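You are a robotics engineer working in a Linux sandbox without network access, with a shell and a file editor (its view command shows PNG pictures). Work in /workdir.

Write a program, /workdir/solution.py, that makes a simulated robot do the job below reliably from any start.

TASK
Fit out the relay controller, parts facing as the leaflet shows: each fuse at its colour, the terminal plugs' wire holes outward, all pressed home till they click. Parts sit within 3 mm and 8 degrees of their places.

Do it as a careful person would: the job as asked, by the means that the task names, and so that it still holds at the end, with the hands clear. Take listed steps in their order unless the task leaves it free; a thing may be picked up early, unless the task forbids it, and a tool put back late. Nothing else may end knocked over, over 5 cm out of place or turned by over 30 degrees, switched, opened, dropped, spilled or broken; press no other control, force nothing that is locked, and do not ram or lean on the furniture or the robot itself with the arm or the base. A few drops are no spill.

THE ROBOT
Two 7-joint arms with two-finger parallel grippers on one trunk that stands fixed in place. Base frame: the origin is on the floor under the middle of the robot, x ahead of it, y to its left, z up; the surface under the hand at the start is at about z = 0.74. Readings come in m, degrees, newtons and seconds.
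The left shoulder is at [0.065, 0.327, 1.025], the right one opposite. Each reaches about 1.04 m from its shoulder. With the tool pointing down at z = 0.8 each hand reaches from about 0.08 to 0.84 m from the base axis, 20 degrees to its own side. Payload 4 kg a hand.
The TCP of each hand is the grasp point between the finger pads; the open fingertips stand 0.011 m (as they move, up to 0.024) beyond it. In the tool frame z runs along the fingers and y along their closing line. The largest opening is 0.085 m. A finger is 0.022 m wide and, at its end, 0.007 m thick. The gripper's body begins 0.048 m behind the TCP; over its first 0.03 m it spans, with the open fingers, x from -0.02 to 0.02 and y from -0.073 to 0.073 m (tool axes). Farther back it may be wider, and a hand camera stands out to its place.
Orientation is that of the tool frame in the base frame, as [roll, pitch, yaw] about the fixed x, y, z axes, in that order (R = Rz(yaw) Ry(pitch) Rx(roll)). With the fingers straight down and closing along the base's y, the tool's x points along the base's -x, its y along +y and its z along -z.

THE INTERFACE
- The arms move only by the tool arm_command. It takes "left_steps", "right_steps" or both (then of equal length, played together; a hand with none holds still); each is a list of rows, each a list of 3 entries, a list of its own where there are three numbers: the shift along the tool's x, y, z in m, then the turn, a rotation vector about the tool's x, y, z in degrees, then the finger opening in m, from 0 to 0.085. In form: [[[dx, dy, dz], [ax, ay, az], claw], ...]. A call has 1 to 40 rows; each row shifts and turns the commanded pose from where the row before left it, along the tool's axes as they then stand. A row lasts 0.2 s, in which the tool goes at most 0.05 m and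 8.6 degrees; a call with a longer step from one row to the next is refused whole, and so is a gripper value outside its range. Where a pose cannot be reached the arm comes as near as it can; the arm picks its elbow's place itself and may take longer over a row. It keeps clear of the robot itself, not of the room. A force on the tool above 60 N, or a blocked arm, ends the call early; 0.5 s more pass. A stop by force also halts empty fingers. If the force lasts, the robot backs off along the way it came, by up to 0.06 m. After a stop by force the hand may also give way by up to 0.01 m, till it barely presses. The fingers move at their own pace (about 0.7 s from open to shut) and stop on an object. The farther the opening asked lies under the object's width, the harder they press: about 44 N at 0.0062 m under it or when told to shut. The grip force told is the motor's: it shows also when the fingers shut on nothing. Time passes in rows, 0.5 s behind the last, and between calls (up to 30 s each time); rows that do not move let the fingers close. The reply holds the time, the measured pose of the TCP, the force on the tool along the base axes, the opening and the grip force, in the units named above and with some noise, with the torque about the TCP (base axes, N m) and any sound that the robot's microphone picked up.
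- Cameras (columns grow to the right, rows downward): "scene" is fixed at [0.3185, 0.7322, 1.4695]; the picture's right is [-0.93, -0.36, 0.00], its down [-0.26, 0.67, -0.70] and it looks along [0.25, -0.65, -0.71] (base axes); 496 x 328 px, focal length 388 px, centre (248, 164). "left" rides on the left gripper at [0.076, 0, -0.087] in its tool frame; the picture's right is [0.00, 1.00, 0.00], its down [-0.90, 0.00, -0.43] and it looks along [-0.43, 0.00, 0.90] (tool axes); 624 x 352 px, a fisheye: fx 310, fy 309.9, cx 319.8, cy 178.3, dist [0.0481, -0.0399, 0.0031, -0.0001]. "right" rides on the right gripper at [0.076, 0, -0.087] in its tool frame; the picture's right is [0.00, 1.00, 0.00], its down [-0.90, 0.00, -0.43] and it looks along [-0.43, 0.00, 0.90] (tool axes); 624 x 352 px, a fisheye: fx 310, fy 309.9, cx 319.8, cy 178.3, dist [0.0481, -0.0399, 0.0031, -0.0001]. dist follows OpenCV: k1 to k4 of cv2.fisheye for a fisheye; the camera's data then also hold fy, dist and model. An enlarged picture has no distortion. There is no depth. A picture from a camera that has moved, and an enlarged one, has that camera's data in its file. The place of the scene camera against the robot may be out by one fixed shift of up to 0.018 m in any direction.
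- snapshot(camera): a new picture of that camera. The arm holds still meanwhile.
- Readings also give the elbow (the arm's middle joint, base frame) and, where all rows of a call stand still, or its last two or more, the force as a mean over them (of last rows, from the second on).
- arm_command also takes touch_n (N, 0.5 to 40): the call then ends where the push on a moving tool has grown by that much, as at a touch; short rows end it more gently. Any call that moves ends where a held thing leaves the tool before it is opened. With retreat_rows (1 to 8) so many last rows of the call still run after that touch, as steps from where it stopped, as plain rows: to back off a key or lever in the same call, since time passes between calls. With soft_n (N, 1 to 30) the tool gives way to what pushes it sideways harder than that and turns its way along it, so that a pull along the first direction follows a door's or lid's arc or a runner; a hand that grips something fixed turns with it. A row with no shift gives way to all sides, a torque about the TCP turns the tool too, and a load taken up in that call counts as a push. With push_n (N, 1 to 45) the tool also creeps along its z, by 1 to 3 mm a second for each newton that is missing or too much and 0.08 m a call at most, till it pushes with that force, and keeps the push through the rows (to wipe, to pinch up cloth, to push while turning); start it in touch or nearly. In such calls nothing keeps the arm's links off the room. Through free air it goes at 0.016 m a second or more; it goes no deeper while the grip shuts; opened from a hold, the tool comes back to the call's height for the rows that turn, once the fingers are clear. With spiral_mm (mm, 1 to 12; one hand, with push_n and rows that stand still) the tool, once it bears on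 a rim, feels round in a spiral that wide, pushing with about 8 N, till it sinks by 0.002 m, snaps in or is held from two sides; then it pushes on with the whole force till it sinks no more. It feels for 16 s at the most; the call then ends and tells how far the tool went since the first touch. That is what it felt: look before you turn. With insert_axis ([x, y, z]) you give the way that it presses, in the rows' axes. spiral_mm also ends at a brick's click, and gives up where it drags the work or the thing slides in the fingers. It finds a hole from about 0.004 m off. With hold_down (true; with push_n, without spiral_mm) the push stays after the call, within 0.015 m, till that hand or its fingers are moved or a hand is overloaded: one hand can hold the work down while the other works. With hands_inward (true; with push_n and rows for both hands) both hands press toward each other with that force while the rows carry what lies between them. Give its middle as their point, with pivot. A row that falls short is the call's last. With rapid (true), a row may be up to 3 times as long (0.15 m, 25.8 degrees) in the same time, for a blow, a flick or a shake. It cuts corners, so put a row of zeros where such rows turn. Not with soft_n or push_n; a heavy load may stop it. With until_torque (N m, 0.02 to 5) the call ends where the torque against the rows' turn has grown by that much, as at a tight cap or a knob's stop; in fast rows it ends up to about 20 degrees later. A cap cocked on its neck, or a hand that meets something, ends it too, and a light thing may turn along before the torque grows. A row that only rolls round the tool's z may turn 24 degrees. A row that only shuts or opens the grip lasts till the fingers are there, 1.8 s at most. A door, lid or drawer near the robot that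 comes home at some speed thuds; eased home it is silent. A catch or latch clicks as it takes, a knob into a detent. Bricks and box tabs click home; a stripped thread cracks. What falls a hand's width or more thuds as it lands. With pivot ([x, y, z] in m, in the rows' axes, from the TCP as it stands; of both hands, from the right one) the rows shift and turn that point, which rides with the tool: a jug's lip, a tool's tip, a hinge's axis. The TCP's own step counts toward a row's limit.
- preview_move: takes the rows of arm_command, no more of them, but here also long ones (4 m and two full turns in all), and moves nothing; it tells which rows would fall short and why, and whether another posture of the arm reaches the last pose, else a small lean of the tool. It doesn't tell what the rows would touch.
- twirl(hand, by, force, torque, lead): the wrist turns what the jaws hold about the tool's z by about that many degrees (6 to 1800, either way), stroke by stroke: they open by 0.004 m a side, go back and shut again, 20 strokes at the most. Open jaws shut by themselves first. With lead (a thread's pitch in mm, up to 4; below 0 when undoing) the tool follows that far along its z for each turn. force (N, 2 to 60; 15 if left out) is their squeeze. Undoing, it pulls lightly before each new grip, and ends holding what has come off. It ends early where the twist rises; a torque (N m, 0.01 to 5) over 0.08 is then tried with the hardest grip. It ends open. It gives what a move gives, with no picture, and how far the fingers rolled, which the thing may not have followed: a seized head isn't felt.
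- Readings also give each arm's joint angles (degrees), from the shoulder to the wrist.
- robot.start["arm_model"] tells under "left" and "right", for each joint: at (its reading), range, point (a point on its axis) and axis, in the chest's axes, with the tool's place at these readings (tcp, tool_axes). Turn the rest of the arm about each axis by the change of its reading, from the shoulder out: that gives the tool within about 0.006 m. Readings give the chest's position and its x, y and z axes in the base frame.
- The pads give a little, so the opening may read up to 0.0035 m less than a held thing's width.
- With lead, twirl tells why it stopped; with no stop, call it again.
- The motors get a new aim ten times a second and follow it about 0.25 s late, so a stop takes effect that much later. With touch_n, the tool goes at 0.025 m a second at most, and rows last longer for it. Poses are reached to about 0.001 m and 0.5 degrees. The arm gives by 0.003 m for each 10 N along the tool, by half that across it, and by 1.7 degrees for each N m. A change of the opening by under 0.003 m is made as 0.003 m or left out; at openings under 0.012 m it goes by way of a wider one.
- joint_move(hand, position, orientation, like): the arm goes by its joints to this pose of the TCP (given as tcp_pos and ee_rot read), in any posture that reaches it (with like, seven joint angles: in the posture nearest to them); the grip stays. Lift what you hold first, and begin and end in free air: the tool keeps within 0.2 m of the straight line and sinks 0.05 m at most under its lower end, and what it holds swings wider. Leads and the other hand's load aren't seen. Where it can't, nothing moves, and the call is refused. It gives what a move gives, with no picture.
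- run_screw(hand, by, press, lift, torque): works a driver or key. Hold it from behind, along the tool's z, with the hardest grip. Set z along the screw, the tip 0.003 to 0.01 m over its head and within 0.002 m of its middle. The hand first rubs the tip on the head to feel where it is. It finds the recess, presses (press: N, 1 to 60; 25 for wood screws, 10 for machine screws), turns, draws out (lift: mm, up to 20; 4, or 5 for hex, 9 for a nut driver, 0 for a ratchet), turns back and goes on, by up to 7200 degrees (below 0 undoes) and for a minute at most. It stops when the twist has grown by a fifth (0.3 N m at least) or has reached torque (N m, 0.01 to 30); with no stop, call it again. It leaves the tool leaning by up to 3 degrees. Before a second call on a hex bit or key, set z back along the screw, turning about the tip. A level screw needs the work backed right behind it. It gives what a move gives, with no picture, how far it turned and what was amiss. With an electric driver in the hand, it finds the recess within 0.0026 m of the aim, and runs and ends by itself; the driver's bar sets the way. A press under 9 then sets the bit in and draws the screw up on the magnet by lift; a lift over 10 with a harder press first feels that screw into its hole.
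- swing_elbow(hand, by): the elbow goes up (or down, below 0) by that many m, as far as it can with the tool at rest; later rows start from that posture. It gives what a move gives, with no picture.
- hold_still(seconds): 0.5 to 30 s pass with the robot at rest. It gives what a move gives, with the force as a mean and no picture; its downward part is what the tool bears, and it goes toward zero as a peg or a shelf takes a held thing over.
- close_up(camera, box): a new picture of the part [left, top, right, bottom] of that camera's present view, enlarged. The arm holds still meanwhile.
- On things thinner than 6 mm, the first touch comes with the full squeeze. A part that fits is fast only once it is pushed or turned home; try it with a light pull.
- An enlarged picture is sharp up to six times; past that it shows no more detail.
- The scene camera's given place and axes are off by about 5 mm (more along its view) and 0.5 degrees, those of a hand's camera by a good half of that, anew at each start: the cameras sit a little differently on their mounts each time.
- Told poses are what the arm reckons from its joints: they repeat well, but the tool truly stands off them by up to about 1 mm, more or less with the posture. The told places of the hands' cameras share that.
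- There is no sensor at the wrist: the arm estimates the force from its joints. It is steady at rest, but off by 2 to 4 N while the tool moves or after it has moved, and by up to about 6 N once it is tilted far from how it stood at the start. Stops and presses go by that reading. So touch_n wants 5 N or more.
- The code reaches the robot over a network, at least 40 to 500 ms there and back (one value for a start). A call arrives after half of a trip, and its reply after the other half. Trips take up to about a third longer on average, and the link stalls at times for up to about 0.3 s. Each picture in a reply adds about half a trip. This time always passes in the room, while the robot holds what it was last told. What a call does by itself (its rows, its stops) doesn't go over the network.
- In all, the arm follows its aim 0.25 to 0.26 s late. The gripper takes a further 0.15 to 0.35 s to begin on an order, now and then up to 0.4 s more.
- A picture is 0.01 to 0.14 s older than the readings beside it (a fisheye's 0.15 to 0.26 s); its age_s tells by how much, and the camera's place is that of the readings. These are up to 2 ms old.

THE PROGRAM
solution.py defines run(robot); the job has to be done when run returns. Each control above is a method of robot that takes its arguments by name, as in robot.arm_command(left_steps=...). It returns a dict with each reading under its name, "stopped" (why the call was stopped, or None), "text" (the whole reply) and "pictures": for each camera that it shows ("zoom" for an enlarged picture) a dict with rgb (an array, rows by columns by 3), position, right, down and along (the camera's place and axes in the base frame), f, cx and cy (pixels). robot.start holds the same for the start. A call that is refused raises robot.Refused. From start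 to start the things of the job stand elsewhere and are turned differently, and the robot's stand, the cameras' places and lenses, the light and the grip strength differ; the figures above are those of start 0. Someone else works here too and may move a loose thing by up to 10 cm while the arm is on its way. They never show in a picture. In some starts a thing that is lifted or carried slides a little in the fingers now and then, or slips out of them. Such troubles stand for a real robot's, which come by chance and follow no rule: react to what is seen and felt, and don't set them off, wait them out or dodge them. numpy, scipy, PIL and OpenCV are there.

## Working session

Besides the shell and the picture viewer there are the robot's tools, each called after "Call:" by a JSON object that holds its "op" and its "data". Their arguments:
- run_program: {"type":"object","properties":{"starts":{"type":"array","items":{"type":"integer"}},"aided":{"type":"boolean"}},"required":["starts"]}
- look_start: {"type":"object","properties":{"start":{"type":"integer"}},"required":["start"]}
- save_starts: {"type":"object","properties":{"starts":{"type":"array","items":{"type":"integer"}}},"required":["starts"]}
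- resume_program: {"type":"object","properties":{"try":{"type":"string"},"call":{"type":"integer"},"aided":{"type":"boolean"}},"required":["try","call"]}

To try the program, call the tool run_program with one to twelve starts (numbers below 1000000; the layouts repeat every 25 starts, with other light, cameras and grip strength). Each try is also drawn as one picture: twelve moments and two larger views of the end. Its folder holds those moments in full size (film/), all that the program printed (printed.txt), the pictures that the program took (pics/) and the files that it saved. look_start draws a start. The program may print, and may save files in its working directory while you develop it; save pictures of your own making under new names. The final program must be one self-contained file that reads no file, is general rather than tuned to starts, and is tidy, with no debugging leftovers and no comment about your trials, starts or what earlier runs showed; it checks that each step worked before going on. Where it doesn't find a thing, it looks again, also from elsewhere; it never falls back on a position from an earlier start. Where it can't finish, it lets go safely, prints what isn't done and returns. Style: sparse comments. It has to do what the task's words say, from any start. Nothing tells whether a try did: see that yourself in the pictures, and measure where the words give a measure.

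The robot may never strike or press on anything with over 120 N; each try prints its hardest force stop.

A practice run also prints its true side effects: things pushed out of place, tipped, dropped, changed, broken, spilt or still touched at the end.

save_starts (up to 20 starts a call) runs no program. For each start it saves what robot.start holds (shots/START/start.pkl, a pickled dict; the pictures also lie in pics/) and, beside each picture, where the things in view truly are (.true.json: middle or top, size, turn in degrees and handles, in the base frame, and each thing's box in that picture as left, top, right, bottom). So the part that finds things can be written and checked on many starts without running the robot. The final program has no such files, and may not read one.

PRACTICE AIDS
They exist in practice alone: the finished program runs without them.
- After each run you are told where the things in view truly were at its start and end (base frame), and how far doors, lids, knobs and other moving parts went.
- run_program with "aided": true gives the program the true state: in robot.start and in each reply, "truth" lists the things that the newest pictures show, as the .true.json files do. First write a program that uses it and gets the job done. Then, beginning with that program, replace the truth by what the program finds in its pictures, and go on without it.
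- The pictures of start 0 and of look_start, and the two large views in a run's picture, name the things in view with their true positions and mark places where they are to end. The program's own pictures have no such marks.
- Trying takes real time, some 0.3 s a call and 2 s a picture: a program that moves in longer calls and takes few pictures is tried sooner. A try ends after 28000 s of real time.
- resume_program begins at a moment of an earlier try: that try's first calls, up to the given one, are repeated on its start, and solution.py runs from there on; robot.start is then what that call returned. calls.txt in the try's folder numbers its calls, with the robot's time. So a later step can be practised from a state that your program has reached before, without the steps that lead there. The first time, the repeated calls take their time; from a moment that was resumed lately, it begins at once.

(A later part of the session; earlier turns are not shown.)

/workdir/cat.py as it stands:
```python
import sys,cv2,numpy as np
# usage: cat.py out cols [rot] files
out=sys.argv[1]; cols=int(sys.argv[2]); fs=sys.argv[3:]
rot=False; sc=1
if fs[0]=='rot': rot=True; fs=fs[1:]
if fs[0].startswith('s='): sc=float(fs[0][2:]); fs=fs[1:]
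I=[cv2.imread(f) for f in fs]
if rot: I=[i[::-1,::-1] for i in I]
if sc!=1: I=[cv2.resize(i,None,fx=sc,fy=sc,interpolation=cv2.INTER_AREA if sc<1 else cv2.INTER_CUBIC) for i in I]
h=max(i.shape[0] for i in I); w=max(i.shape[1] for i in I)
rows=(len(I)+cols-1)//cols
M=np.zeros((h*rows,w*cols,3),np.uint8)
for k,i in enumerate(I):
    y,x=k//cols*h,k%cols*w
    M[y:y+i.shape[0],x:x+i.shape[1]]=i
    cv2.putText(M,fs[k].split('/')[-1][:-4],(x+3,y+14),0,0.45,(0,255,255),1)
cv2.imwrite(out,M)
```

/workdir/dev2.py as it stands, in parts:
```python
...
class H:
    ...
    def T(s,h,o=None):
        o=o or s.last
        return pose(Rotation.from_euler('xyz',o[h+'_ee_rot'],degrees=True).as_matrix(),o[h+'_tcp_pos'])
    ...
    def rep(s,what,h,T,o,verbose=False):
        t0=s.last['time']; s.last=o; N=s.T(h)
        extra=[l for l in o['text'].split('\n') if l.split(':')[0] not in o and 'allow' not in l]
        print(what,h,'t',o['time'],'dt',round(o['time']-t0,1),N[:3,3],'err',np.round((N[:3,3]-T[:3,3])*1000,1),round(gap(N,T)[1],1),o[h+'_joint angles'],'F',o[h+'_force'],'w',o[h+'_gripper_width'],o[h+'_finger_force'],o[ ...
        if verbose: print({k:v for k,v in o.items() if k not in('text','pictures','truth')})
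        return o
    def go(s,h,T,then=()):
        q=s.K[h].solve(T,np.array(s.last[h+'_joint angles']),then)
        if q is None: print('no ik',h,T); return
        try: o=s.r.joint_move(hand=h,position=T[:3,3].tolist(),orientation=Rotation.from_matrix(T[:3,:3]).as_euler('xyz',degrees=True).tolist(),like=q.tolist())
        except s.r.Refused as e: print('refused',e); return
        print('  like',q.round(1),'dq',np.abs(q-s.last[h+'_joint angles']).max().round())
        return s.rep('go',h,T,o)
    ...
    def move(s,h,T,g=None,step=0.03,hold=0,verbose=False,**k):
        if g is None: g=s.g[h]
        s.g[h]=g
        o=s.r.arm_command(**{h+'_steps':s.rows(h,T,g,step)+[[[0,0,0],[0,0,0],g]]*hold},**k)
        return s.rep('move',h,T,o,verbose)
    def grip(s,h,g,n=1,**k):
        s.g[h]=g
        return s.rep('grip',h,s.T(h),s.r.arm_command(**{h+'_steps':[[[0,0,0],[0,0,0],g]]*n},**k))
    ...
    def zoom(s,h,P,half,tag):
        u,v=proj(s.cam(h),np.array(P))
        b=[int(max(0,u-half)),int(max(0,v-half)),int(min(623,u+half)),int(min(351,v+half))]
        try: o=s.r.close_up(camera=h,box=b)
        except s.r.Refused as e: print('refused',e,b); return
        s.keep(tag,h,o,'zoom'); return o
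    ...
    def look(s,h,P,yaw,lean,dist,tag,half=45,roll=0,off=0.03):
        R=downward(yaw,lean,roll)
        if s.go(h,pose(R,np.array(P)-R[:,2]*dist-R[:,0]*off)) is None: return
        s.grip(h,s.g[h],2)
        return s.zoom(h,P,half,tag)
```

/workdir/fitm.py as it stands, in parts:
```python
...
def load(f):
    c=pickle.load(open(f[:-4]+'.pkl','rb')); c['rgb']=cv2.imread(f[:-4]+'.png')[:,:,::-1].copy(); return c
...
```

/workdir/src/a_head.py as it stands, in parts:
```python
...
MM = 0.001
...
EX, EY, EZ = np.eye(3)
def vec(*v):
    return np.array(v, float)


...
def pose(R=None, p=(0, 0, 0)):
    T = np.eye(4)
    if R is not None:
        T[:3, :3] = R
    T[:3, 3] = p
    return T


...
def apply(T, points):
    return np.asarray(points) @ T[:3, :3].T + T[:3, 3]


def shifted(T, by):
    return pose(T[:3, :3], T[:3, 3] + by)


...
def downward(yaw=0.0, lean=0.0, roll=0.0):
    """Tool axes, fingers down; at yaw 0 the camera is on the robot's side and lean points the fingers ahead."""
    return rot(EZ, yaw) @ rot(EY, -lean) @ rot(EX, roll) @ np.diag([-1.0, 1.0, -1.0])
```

View /workdir/v/a.png

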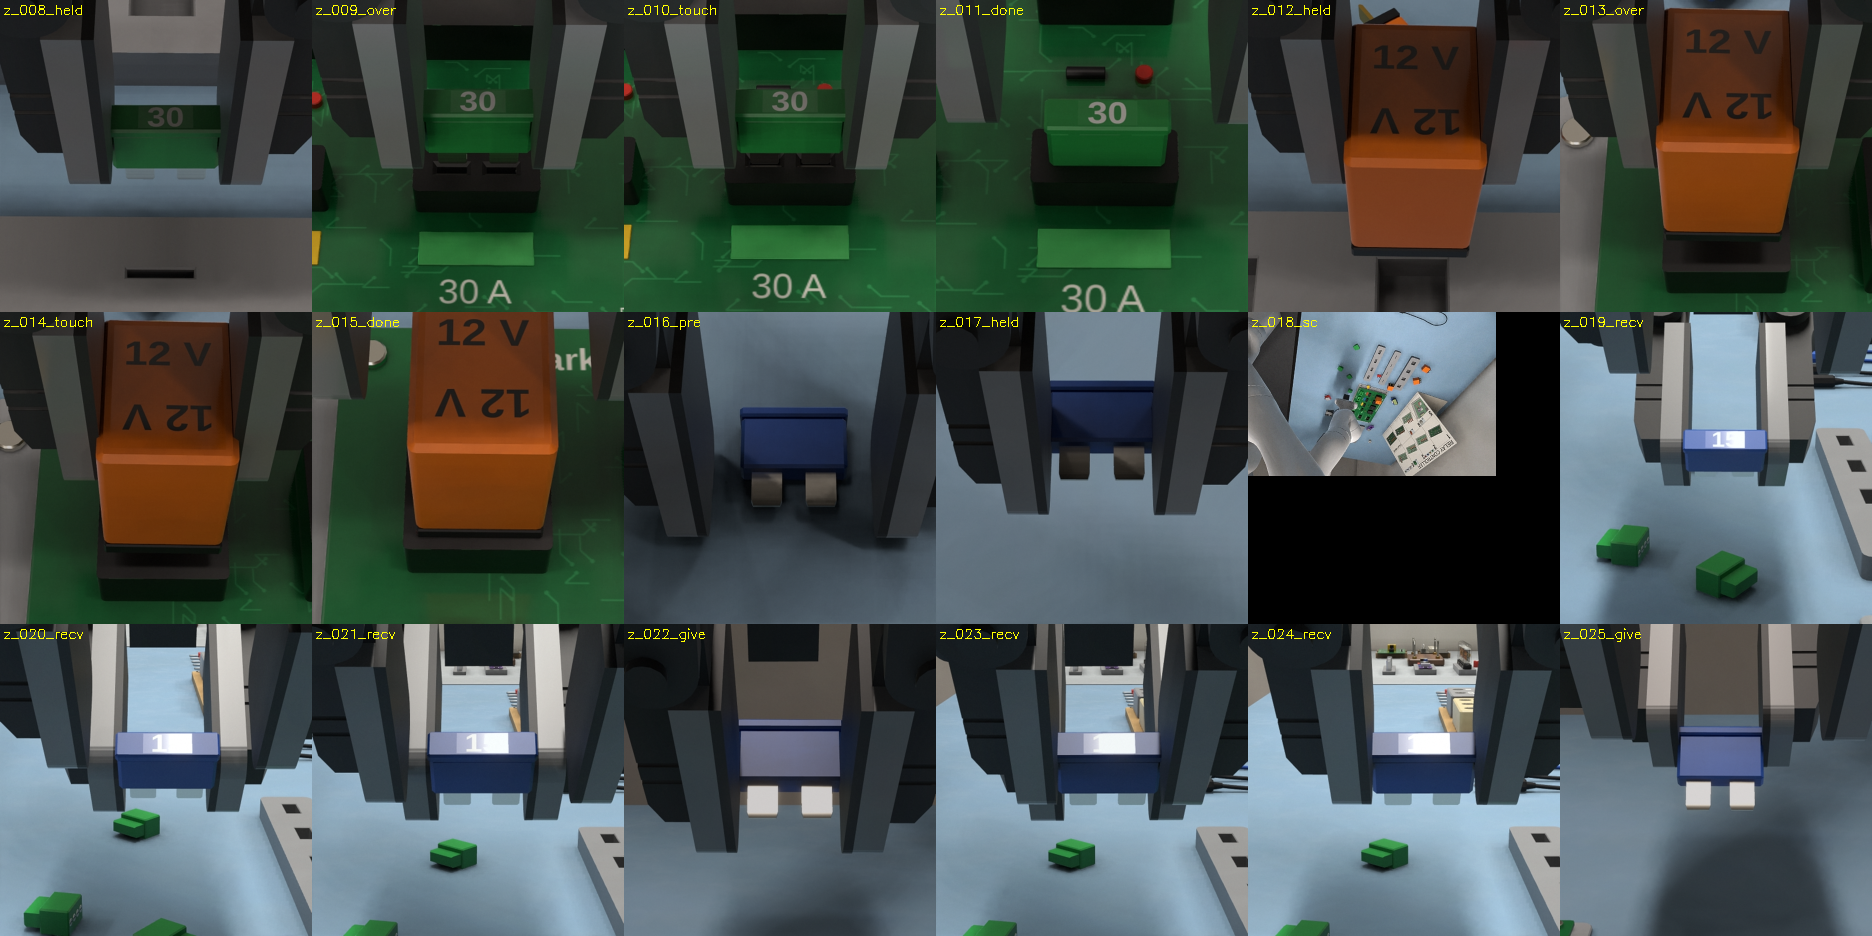

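```bash
cd /workdir && python3 - <<'E'
import pickle
s=pickle.load(open('shots/0/start.pkl','rb'))
open('st0.py','w').write('')
pickle.dump({k:v for k,v in s.items()},open('/workdir/st0.pkl','wb'))
E
cat > body.py <<'E'
def run(robot):
    st=pickle.load(open('/workdir/st0.pkl','rb'))
    print(list(robot.start))
    Z=[[0,0,0],[0,0,0],0.0]
    def show(tag,o):
        print(tag,o['time'],o['left_tcp_pos'],o['left_force'],o['stopped'],{k:v for k,v in o.items() if not k.startswith(('left','right','chest')) and k not in('text','pictures','truth','time','stopped')},[l for l in o['text'].split('\n') if not l.startswith(('left','right','chest','time'))])
    for n in (10,14,18,30,40):
        show(n,robot.arm_command(left_steps=[Z]*5,push_n=n))
    show('still',robot.arm_command(left_steps=[Z]*2))
    show('open',robot.arm_command(left_steps=[[[0,0,0],[0,0,0],0.03]]))
    show('still',robot.arm_command(left_steps=[[[0,0,0],[0,0,0],0.03]]*2))
    show('up',robot.arm_command(left_steps=[[[0,0,-0.01],[0,0,0],0.03]]*2))
    show('still',robot.arm_command(left_steps=[[[0,0,0],[0,0,0],0.03]]*2))
    show('down',robot.arm_command(left_steps=[[[0,0,0.01],[0,0,0],0.03]]*1))
    show('close',robot.arm_command(left_steps=[[[0,0,0],[0,0,0],0.0]]*2))
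    for i in range(6): show('pull',robot.arm_command(left_steps=[[[0,0,-0.002],[0,0,0],0.0]]*1+[Z]*2))
E
cat src/a_head.py src/b_kin.py dev2.py body.py > solution.py
```

```text
(no output)
```

Call:
{"op": "resume_program", "data": {"try": "008_start0", "call": 37}}

```text
start 0: the program ran to its end; ended at 78 s after 18 calls; force stops 0; side effects: none; picture: runs/009_start0/film.png
truly, at the start (base frame, m): red fuse middle [0.553, 0.198, 0.742], turned -171.0 degrees; blue fuse middle [0.56, 0.437, 0.742], turned -57.0 degrees; yellow fuse middle [0.531, 0.119, 0.745], turned -63.0 degrees; green fuse middle [0.58, 0.279, 0.754], turned -90.0 degrees; green terminal plug middle [0.406, 0.311, 0.746], turned 138.0 degrees; green terminal plug middle [0.37, 0.181, 0.746], turned 78.0 degrees; green terminal plug middle [0.423, 0.149, 0.746], turned -127.0 degrees; green terminal plug middle [0.451, 0.06, 0.746], turned 172.0 degrees; blue display module middle [0.691, 0.074, 0.749], turned 132.0 degrees; purple control module middle [0.654, -0.198, 0.749], turned 71.0 degrees; red radio module middle [0.356, -0.022, 0.754], turned 125.0 degrees; white knob middle [0.705, -0.342, 0.748], turned 163.0 degrees; orange relay middle [0.738, 0.317, 0.75], turned 171.0 degrees; orange relay middle [0.734, 0.241, 0.75], turned -145.0 degrees; orange relay middle [0.665, 0.231, 0.765], turned -90.0 degrees; orange relay middle [0.629, 0.164, 0.75], turned -88.0 degrees
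truly, at the end (base frame, m): red fuse middle [0.553, 0.198, 0.742], turned -171.0 degrees; blue fuse middle [0.56, 0.437, 0.742], turned -57.0 degrees; yellow fuse middle [0.531, 0.119, 0.745], turned -63.0 degrees; green fuse middle [0.55, -0.045, 0.764], turned -90.0 degrees; green terminal plug middle [0.406, 0.311, 0.746], turned 138.0 degrees; green terminal plug middle [0.37, 0.181, 0.746], turned 78.0 degrees; green terminal plug middle [0.423, 0.149, 0.746], turned -127.0 degrees; green terminal plug middle [0.451, 0.06, 0.746], turned 172.0 degrees; blue display module middle [0.691, 0.074, 0.749], turned 132.0 degrees; purple control module middle [0.654, -0.198, 0.749], turned 71.0 degrees; red radio module middle [0.356, -0.022, 0.754], turned 125.0 degrees; white knob middle [0.705, -0.342, 0.748], turned 163.0 degrees; orange relay middle [0.738, 0.317, 0.75], turned 171.0 degrees; orange relay middle [0.734, 0.241, 0.75], turned -145.0 degrees; orange relay middle [0.665, 0.231, 0.765], turned -90.0 degrees; orange relay middle [0.629, 0.164, 0.75], turned -88.0 degrees
['stopped', 'text', 'time', 'left_tcp_pos', 'left_ee_rot', 'left_force', 'left_ft_torque', 'left_gripper_width', 'left_finger_force', 'left_joint angles', 'left_elbow', 'right_tcp_pos', 'right_ee_rot', 'right_force', 'right_ft_torque', 'right_gripper_width', 'right_finger_force', 'right_joint angles', 'right_elbow', "left joints allow a turn about the tool's z of", 'chest position', 'chest axes', 'stopped in row 12 (left hand)', 'pictures', 'arm_model']
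10 54.5 [0.5502, -0.0454, 0.7946] [-4.6, 2.9, 9.7] None {} []
14 56.2 [0.5501, -0.0455, 0.791] [-4.3, 2.2, 13.0] None {'heard': 'snap'} ['heard: snap']
18 57.9 [0.5501, -0.0456, 0.791] [-6.2, 4.0, 19.1] None {} []
30 59.5 [0.5516, -0.0458, 0.7895] [-7.7, 7.0, 29.0] None {} []
40 61.2 [0.5532, -0.0457, 0.785] [-8.7, 9.8, 39.8] None {} []
still 62.3 [0.5532, -0.0457, 0.785] [-8.7, 9.7, 39.7] None {} []
open 64.4 [0.5531, -0.0456, 0.7852] [-1.5, 0.2, -1.6] None {} []
still 65.5 [0.5532, -0.0456, 0.7853] [-1.6, 0.3, -1.5] None {} []
up 66.6 [0.5505, -0.0444, 0.7781] [-1.5, 0.1, -1.1] None {} []
still 67.7 [0.5505, -0.0445, 0.7776] [-2.8, 1.4, -1.8] None {} []
down 68.6 [0.5508, -0.0452, 0.776] [-4.4, 3.4, 8.7] None {} []
close 70.2 [0.5509, -0.045, 0.7765] [-3.0, 1.5, 12.1] None {} []
pull 71.5 [0.5509, -0.045, 0.7765] [-2.4, -0.1, 9.6] None {} []
pull 72.8 [0.5509, -0.045, 0.7765] [-1.4, -1.2, 6.4] None {} []
pull 74.1 [0.5509, -0.045, 0.7765] [-0.9, 0.9, 2.5] None {} []
pull 75.4 [0.5509, -0.045, 0.7765] [1.4, -1.8, -0.9] None {} []
pull 76.7 [0.551, -0.0451, 0.7764] [2.9, -4.4, -2.0] None {} []
pull 78.0 [0.551, -0.0451, 0.7764] [3.7, -4.1, -4.2] None {} []
```

```bash
cd /workdir && cat > body.py <<'E'
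def tip(w): return (10.5+np.sqrt(57.15**2-(w/2-4.9)**2)-43)*MM
def tr(o,name):
    t=o.get('truth') or []
    if isinstance(t,dict): t=t['things']
    print('   truth',[(x['centre'],x['yaw'],x['tilt']) for x in t if name in x['name']])
def run(robot):
    h=H(robot)
    h.go('left',pose(downward(),[0.33,0.40,0.90]))
    def insert(hand,name,seat,yaw,socket,yaw2,w,depth,tenon,off=(0,0),spiral=False,lean=0,under=False):
        up=depth*MM+tip(w); D=downward(yaw,lean); E=downward(yaw2,lean)
        at=lambda R,p,z: pose(R,vec(*p)+EZ*(z+depth*MM)-R[:,2]*tip(w))
        h.grip(hand,(w+10)*MM)
        h.go(hand,at(D,seat,0.06))
        h.go(hand,at(D,seat,0))
        h.grip(hand,0.0)
        h.go(hand,at(D,seat,0.07))
        if under:
            h.go(hand,pose(downward(90,60),(0.42,-0.03,0.88)))
            for y,l in((-90,40),(-60,50)):
                h.look('left',apply(h.T(hand),[0,0,0.025]),y,l,0.07,'under',half=70)
            h.go('left',pose(downward(),[0.33,0.40,0.90]))
        socket=vec(*socket)+vec(*off,0)*MM
        h.go(hand,at(E,socket,0.07))
        h.go(hand,at(E,socket,tenon*MM+0.004))
        tr(h.zoom(hand,apply(h.T(hand),[0,0,0.03]),85,'over'),name)
        print('seated would be',at(E,socket,0)[2,3])
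        if spiral:
            o=robot.arm_command(**{hand+'_steps':[[[0,0,0],[0,0,0],0.0]]*3},push_n=22,spiral_mm=3,insert_axis=(E.T@-EZ).tolist())
            h.rep('spiral',hand,at(E,socket,0),o); print(o.get('heard'),[l for l in o['text'].split('\n') if not l.startswith(('left_','right_','chest','time'))])
        else:
          for n in (8,14,18,22,26,30):
            o=h.move(hand,at(E,socket,-0.03),step=0.0015,touch_n=n); print('      touch',n,'above seat',round(1000*(h.T(hand)[2,3]-at(E,socket,0)[2,3]),1),o.get('heard'))
            if o.get('heard'): break
        h.grip(hand,(w+10)*MM)
        h.go(hand,shifted(h.T(hand),EZ*0.05))
        tr(h.zoom(hand,vec(*socket),60,'done'),name)
    B=lambda x,y,z,dy:(0.5601+y*MM,-0.020+dy*MM-x*MM,0.7526+z*MM)
    insert('right','display',(.6909,.0744,.7490),132.2-180+90,B(86,46,10,-0.5),180,30,-3,9,lean=0) if False else None
    insert('right','control',(.6536,-.1972,.7490),71.2+90-180,B(86,-2,10,-0.5),-180,28,-3,9,under=True)
    insert('right','radio',(.3557,-.0222,.7490),125.2-180,B(68,-50,10,-0.5),-180+90,30,-3,9,off=(1.5,1.0),spiral=True)
    insert('right','knob',(.7050,-.3412,.7403),0,B(108,-50,9,-0.5),-90,19,5,12,under=True)
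    h.go('right',pose(downward(),[0.33,-0.40,0.90]))
    insert('left','green fuse',(.5804,.2781,.7516),0,B(25,-10,8.5,0.3),180,19,4.5,6.5,off=(1.0,0))
    insert('left','relay',(.6666,.2297,.7546),0,B(-98,38,11,0.3),0,21,14,9,off=(2,-1.5),spiral=True,lean=15)
E
cat src/a_head.py src/b_kin.py dev2.py body.py > solution.py; sed -i "s/^        print('  like'.*//; s/o\[h+'_joint angles'\],'F'/'F'/; s/o\['stopped'\],extra/str(o['stopped'])[:70],extra/" solution.py
```

```text
(no output)
```

Call:
{"op": "run_program", "data": {"starts": [0], "aided": true}}

```text
start 0: the program ran to its end; ended at 212 s after 82 calls; force stops 0; side effects: none; picture: runs/010_start0/film.png
truly, at the start (base frame, m): red fuse middle [0.553, 0.198, 0.742], turned -171.0 degrees; blue fuse middle [0.56, 0.437, 0.742], turned -57.0 degrees; yellow fuse middle [0.531, 0.119, 0.745], turned -63.0 degrees; green fuse middle [0.58, 0.279, 0.754], turned -90.0 degrees; green terminal plug middle [0.406, 0.311, 0.746], turned 138.0 degrees; green terminal plug middle [0.37, 0.181, 0.746], turned 78.0 degrees; green terminal plug middle [0.423, 0.149, 0.746], turned -127.0 degrees; green terminal plug middle [0.451, 0.06, 0.746], turned 172.0 degrees; blue display module middle [0.691, 0.074, 0.749], turned 132.0 degrees; purple control module middle [0.654, -0.198, 0.749], turned 71.0 degrees; red radio module middle [0.356, -0.022, 0.754], turned 125.0 degrees; white knob middle [0.705, -0.342, 0.748], turned 163.0 degrees; orange relay middle [0.738, 0.317, 0.75], turned 171.0 degrees; orange relay middle [0.734, 0.241, 0.75], turned -145.0 degrees; orange relay middle [0.665, 0.231, 0.765], turned -90.0 degrees; orange relay middle [0.629, 0.164, 0.75], turned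 -88.0 degrees
truly, at the end (base frame, m): red fuse middle [0.553, 0.198, 0.742], turned -171.0 degrees; blue fuse middle [0.56, 0.437, 0.742], turned -57.0 degrees; yellow fuse middle [0.531, 0.119, 0.745], turned -63.0 degrees; green fuse middle [0.55, -0.045, 0.764], turned 90.0 degrees; green terminal plug middle [0.406, 0.311, 0.746], turned 138.0 degrees; green terminal plug middle [0.37, 0.181, 0.746], turned 78.0 degrees; green terminal plug middle [0.423, 0.149, 0.746], turned -127.0 degrees; green terminal plug middle [0.451, 0.06, 0.746], turned 172.0 degrees; blue display module middle [0.691, 0.074, 0.749], turned 132.0 degrees; purple control module middle [0.66, -0.185, 0.749], turned 71.0 degrees; red radio module middle [0.51, -0.088, 0.769], turned 90.0 degrees; white knob middle [0.51, -0.128, 0.77], turned 73.0 degrees; orange relay middle [0.738, 0.317, 0.75], turned 171.0 degrees; orange relay middle [0.734, 0.241, 0.75], turned -145.0 degrees; orange relay middle [0.598, 0.078, 0.775], turned -90.0 degrees; orange relay middle [0.629, 0.164, 0.75], turned -88.0 degrees
505 -0.0454  0.7938] err [-0.6 -0.7 33.7] 0.1 F [-1.8, 0.7, 0.6] w 0.0192 43.9 stopped in row 9 (left hand): the force on the tool changed by as much []
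      touch 14 above seat 3.7 None
move left t 182.7 dt 3.0 [ 0.5506 -0.0458  0.7904] err [-0.5 -1.1 30.3] 0.1 F [-2.4, 1.2, 0.4] w 0.0192 43.4 stopped in row 11 (left hand): the force on the tool changed by as muc []
      touch 18 above seat 0.3 snap
grip left t 183.9 dt 1.2 [ 0.551  -0.045   0.7902] err [ 0.4  0.8 -0.2] 0.0 F [-1.1, -0.7, -2.2] w 0.0289 0.0 None []
go left t 185.3 dt 1.4 [ 0.5513 -0.0451  0.8401] err [ 0.3 -0.1 -0.1] 0.0 F [0.3, 1.7, -2.6] w 0.0289 0.1 None []
   truth [([0.55, -0.045, 0.764], 90.0, 1)]
grip left t 186.9 dt 1.6 [ 0.5512 -0.0451  0.8398] err [-0.1  0.  -0.3] 0.1 F [0.2, 1.5, -2.5] w 0.0319 0.2 None []
go left t 197.5 dt 10.6 [0.6603 0.2298 0.8521] err [ 0.   0.1 -0. ] 0.2 F [-0.9, 0.0, -3.0] w 0.0319 0.0 None []
go left t 198.9 dt 1.4 [0.6605 0.23   0.7928] err [0.2 0.3 0.7] 0.2 F [-0.3, 1.9, -1.1] w 0.0319 0.0 None []
grip left t 200.2 dt 1.3 [0.66   0.2297 0.7919] err [-0.5 -0.3 -0.9] 0.1 F [-0.5, 2.0, -0.8] w 0.0213 43.6 None []
go left t 201.5 dt 1.3 [0.6601 0.2295 0.8621] err [-0.2 -0.2 -0. ] 0.2 F [-0.4, 0.4, -1.3] w 0.0213 44.0 None []
go left t 203.4 dt 1.9 [0.5937 0.0767 0.8713] err [-0.1 -0.1  0.2] 0.1 F [-0.2, 3.2, -3.8] w 0.0213 43.6 None []
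go left t 204.6 dt 1.2 [0.5942 0.0772 0.8139] err [ 0.4  0.4 -0.2] 0.2 F [-0.9, 0.8, -2.4] w 0.0213 44.1 None []
   truth [([0.738, 0.317, 0.75], 171.0, 90), ([0.734, 0.241, 0.75], -145.0, 90), ([0.599, 0.077, 0.787], -90.0, 0), ([0.629, 0.164, 0.75], -88.0, 90)]
seated would be 0.8011444154793675
spiral left t 209.3 dt 4.7 [0.5925 0.0776 0.8016] err [-1.3  0.8  0.5] 0.8 F [-0.2, 1.9, -2.2] w 0.0213 43.8 stopped in row 3 (left hand): it sank and bears again, or is held from []
snap ["left joints allow a turn about the tool's z of: [70.0, -360.0]", 'the left tool went since the first touch: [-0.0018, 0.0008, -0.009]', 'heard: snap', 'stopped in row 3 (left hand): it sank and bears again, or is held from two sides; the commanded pose is now the measured one']
grip left t 210.6 dt 1.3 [0.5925 0.0776 0.8016] err [0. 0. 0.] 0.0 F [-0.2, 1.5, -2.1] w 0.0308 0.1 None []
go left t 211.7 dt 1.1 [0.5918 0.078  0.8517] err [-0.7  0.4  0.1] 0.0 F [-1.5, 0.3, -2.2] w 0.0308 0.1 None []
   truth [([0.738, 0.317, 0.75], 171.0, 90), ([0.734, 0.241, 0.75], -145.0, 90), ([0.598, 0.078, 0.775], -90.0, 0), ([0.629, 0.164, 0.75], -88.0, 90)]
```

```bash
cd /workdir && grep -v '^go' runs/010_start0/printed.txt | cut -c1-420 | sed 's/stopped in row//; s/the force on the tool changed.*//'; python3 cat.py v/a.png 5 rot s=0.55 runs/010_start0/z_*.png
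```

```text
grip right t 10.8 dt 1.5 [ 0.5294 -0.1228  1.0282] err [0.1 0.  0.1] 0.0 F [0.0, -1.9, 1.4] w 0.038 0.0 None []
grip right t 16.6 dt 2.7 [ 0.6583 -0.192   0.7827] err [4.5 4.6 4.3] 1.3 F [0.7, -0.5, 1.7] w 0.0 31.2  1 (right hand): the held thing left the tool; the comma []
grip left t 40.7 dt 1.1 [0.42   0.0138 0.9404] err [0. 0. 0.] 0.1 F [0.6, -1.2, -4.3] w 0.0851 0.1 None []
grip left t 45.3 dt 1.1 [0.4031 0.0214 0.9356] err [-0.1  0.  -0.2] 0.1 F [-1.3, -0.9, -3.5] w 0.0851 0.0 None []
   truth [([0.66, -0.185, 0.749], 71.0, 0)]
seated would be 0.7835208516419241
move right t 61.3 dt 3.5 [ 0.5581 -0.1062  0.7856] err [ 0.   0.3 32.1] 0.1 F [-2.0, 0.0, 1.1] w 0.0 31.2  12 (right hand): 
      touch 8 above seat 2.1 None
move right t 63.2 dt 1.9 [ 0.5581 -0.106   0.7856] err [ 0.   0.5 32.1] 0.1 F [-1.1, 0.5, 0.4] w 0.0 31.3  7 (right hand): 
      touch 14 above seat 2.1 None
move right t 65.6 dt 2.4 [ 0.5581 -0.1061  0.7856] err [ 0.   0.4 32.1] 0.1 F [-1.5, 0.3, 1.1] w 0.0 31.4  8 (right hand): 
      touch 18 above seat 2.1 None
move right t 68.1 dt 2.5 [ 0.5581 -0.106   0.7856] err [ 0.   0.5 32.1] 0.1 F [-0.7, 0.0, 0.6] w 0.0 31.1  9 (right hand): 
      touch 22 above seat 2.1 None
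move right t 71.0 dt 2.9 [ 0.5581 -0.106   0.7856] err [ 0.   0.5 32.1] 0.2 F [-1.4, -0.4, 1.9] w 0.0 31.1  11 (right hand): 
      touch 26 above seat 2.1 None
move right t 74.3 dt 3.3 [ 0.558  -0.1059  0.7856] err [-0.1  0.6 32.1] 0.2 F [-2.2, -0.9, 2.1] w 0.0 31.0  13 (right hand): 
      touch 30 above seat 2.1 None
grip right t 75.7 dt 1.4 [ 0.5582 -0.1063  0.7854] err [ 0.2 -0.4 -0.2] 0.1 F [0.1, 0.4, -0.6] w 0.038 0.0 None []
   truth [([0.66, -0.185, 0.749], 71.0, 0)]
grip right t 78.6 dt 1.7 [ 0.5583 -0.1062  0.8352] err [ 0.1  0.1 -0.4] 0.0 F [0.1, -0.6, 0.4] w 0.0409 0.1 None []
grip right t 87.3 dt 1.4 [ 0.3557 -0.0228  0.7699] err [ 0.2 -0.4  0.1] 0.0 F [-0.6, 0.1, -1.3] w 0.0279 43.8 None []
   truth [([0.511, -0.088, 0.781], 90.0, 0)]
seated would be 0.7833504444426886
spiral right t 100.8 dt 8.8 [ 0.5098 -0.088   0.7842] err [-1.8 -0.5  0.8] 0.3 F [0.6, 1.7, 0.4] w 0.0279 43.5  3 (right hand): it sank and bears again, or is held fro []
None ["right joints allow a turn about the tool's z of: [280.0, -160.0]", 'the right tool went since the first touch: [-0.0003, -0.001, -0.0065]', ' 3 (right hand): it sank and bears again, or is held from two sides; the commanded pose is now the measured one']
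grip right t 102.0 dt 1.2 [ 0.5098 -0.088   0.7842] err [0. 0. 0.] 0.0 F [0.6, 1.5, 1.3] w 0.0409 0.0 None []
   truth [([0.51, -0.088, 0.769], 90.0, 0)]
grip right t 104.8 dt 1.6 [ 0.5098 -0.0878  0.834 ] err [0.2 0.2 0.1] 0.1 F [0.0, -1.1, 1.3] w 0.0289 0.0 None []
grip right t 113.7 dt 1.5 [ 0.705  -0.3409  0.7695] err [-0.1 -0.2 -0.2] 0.0 F [-0.4, 0.6, 0.6] w 0.0184 44.2 None []
refused it found no way there; nothing moved
no ik left [[-0.      1.      0.      0.7054]
 [ 0.766   0.     -0.6428 -0.3191]
 [-0.6428  0.     -0.766   0.8882]
 [ 0.      0.      0.      1.    ]]
refused it found no way there; nothing moved
   truth [([0.51, -0.129, 0.786], 73.0, 0)]
seated would be 0.7910645723235066
move right t 127.9 dt 3.8 [ 0.51   -0.128   0.7921] err [-0.1  0.5 31. ] 0.1 F [0.2, 1.9, 1.1] w 0.0184 43.8  14 (right hand): 
      touch 8 above seat 1.0 None
move right t 129.9 dt 2.0 [ 0.51   -0.128   0.7921] err [-0.1  0.5 31. ] 0.1 F [-1.0, 1.2, 1.1] w 0.0184 43.1  7 (right hand): 
      touch 14 above seat 1.0 None
move right t 132.2 dt 2.3 [ 0.5098 -0.1278  0.7909] err [-0.3  0.7 29.8] 0.1 F [-0.4, 0.7, 2.1] w 0.0184 43.7  8 (right hand): 
      touch 18 above seat -0.2 snap
grip right t 133.4 dt 1.2 [ 0.5104 -0.129   0.7909] err [ 0.6 -1.2  0. ] 0.0 F [0.0, 0.1, 0.0] w 0.0296 0.1 None []
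   truth [([0.51, -0.128, 0.77], 73.0, 0)]
grip left t 142.6 dt 1.8 [0.3296 0.4    0.8999] err [0.1 0.  0. ] 0.0 F [-0.2, -1.4, -2.0] w 0.0289 0.0 None []
grip left t 161.1 dt 1.3 [0.58   0.2783 0.7806] err [0.  0.2 0.6] 0.0 F [-0.4, 0.6, 0.3] w 0.0192 43.9 None []
   truth [([0.551, -0.044, 0.774], 90.0, 1)]
seated would be 0.7900645723235065
move left t 177.0 dt 2.6 [ 0.5506 -0.0454  0.7965] err [-0.5 -0.7 36.4] 0.1 F [-1.7, 1.8, 1.2] w 0.0192 43.9  8 (left hand): 
      touch 8 above seat 6.4 None
move left t 179.7 dt 2.7 [ 0.5505 -0.0454  0.7938] err [-0.6 -0.7 33.7] 0.1 F [-1.8, 0.7, 0.6] w 0.0192 43.9  9 (left hand): 
      touch 14 above seat 3.7 None
move left t 182.7 dt 3.0 [ 0.5506 -0.0458  0.7904] err [-0.5 -1.1 30.3] 0.1 F [-2.4, 1.2, 0.4] w 0.0192 43.4  11 (left hand): 
      touch 18 above seat 0.3 snap
grip left t 183.9 dt 1.2 [ 0.551  -0.045   0.7902] err [ 0.4  0.8 -0.2] 0.0 F [-1.1, -0.7, -2.2] w 0.0289 0.0 None []
   truth [([0.55, -0.045, 0.764], 90.0, 1)]
grip left t 186.9 dt 1.6 [ 0.5512 -0.0451  0.8398] err [-0.1  0.  -0.3] 0.1 F [0.2, 1.5, -2.5] w 0.0319 0.2 None []
grip left t 200.2 dt 1.3 [0.66   0.2297 0.7919] err [-0.5 -0.3 -0.9] 0.1 F [-0.5, 2.0, -0.8] w 0.0213 43.6 None []
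   truth [([0.738, 0.317, 0.75], 171.0, 90), ([0.734, 0.241, 0.75], -145.0, 90), ([0.599, 0.077, 0.787], -90.0, 0), ([0.629, 0.164, 0.75], -88.0, 90)]
seated would be 0.8011444154793675
spiral left t 209.3 dt 4.7 [0.5925 0.0776 0.8016] err [-1.3  0.8  0.5] 0.8 F [-0.2, 1.9, -2.2] w 0.0213 43.8  3 (left hand): it sank and bears again, or is held from []
snap ["left joints allow a turn about the tool's z of: [70.0, -360.0]", 'the left tool went since the first touch: [-0.0018, 0.0008, -0.009]', 'heard: snap', ' 3 (left hand): it sank and bears again, or is held from two sides; the commanded pose is now the measured one']
grip left t 210.6 dt 1.3 [0.5925 0.0776 0.8016] err [0. 0. 0.] 0.0 F [-0.2, 1.5, -2.1] w 0.0308 0.1 None []
   truth [([0.738, 0.317, 0.75], 171.0, 90), ([0.734, 0.241, 0.75], -145.0, 90), ([0.598, 0.078, 0.775], -90.0, 0), ([0.629, 0.164, 0.75], -88.0, 90)]
```

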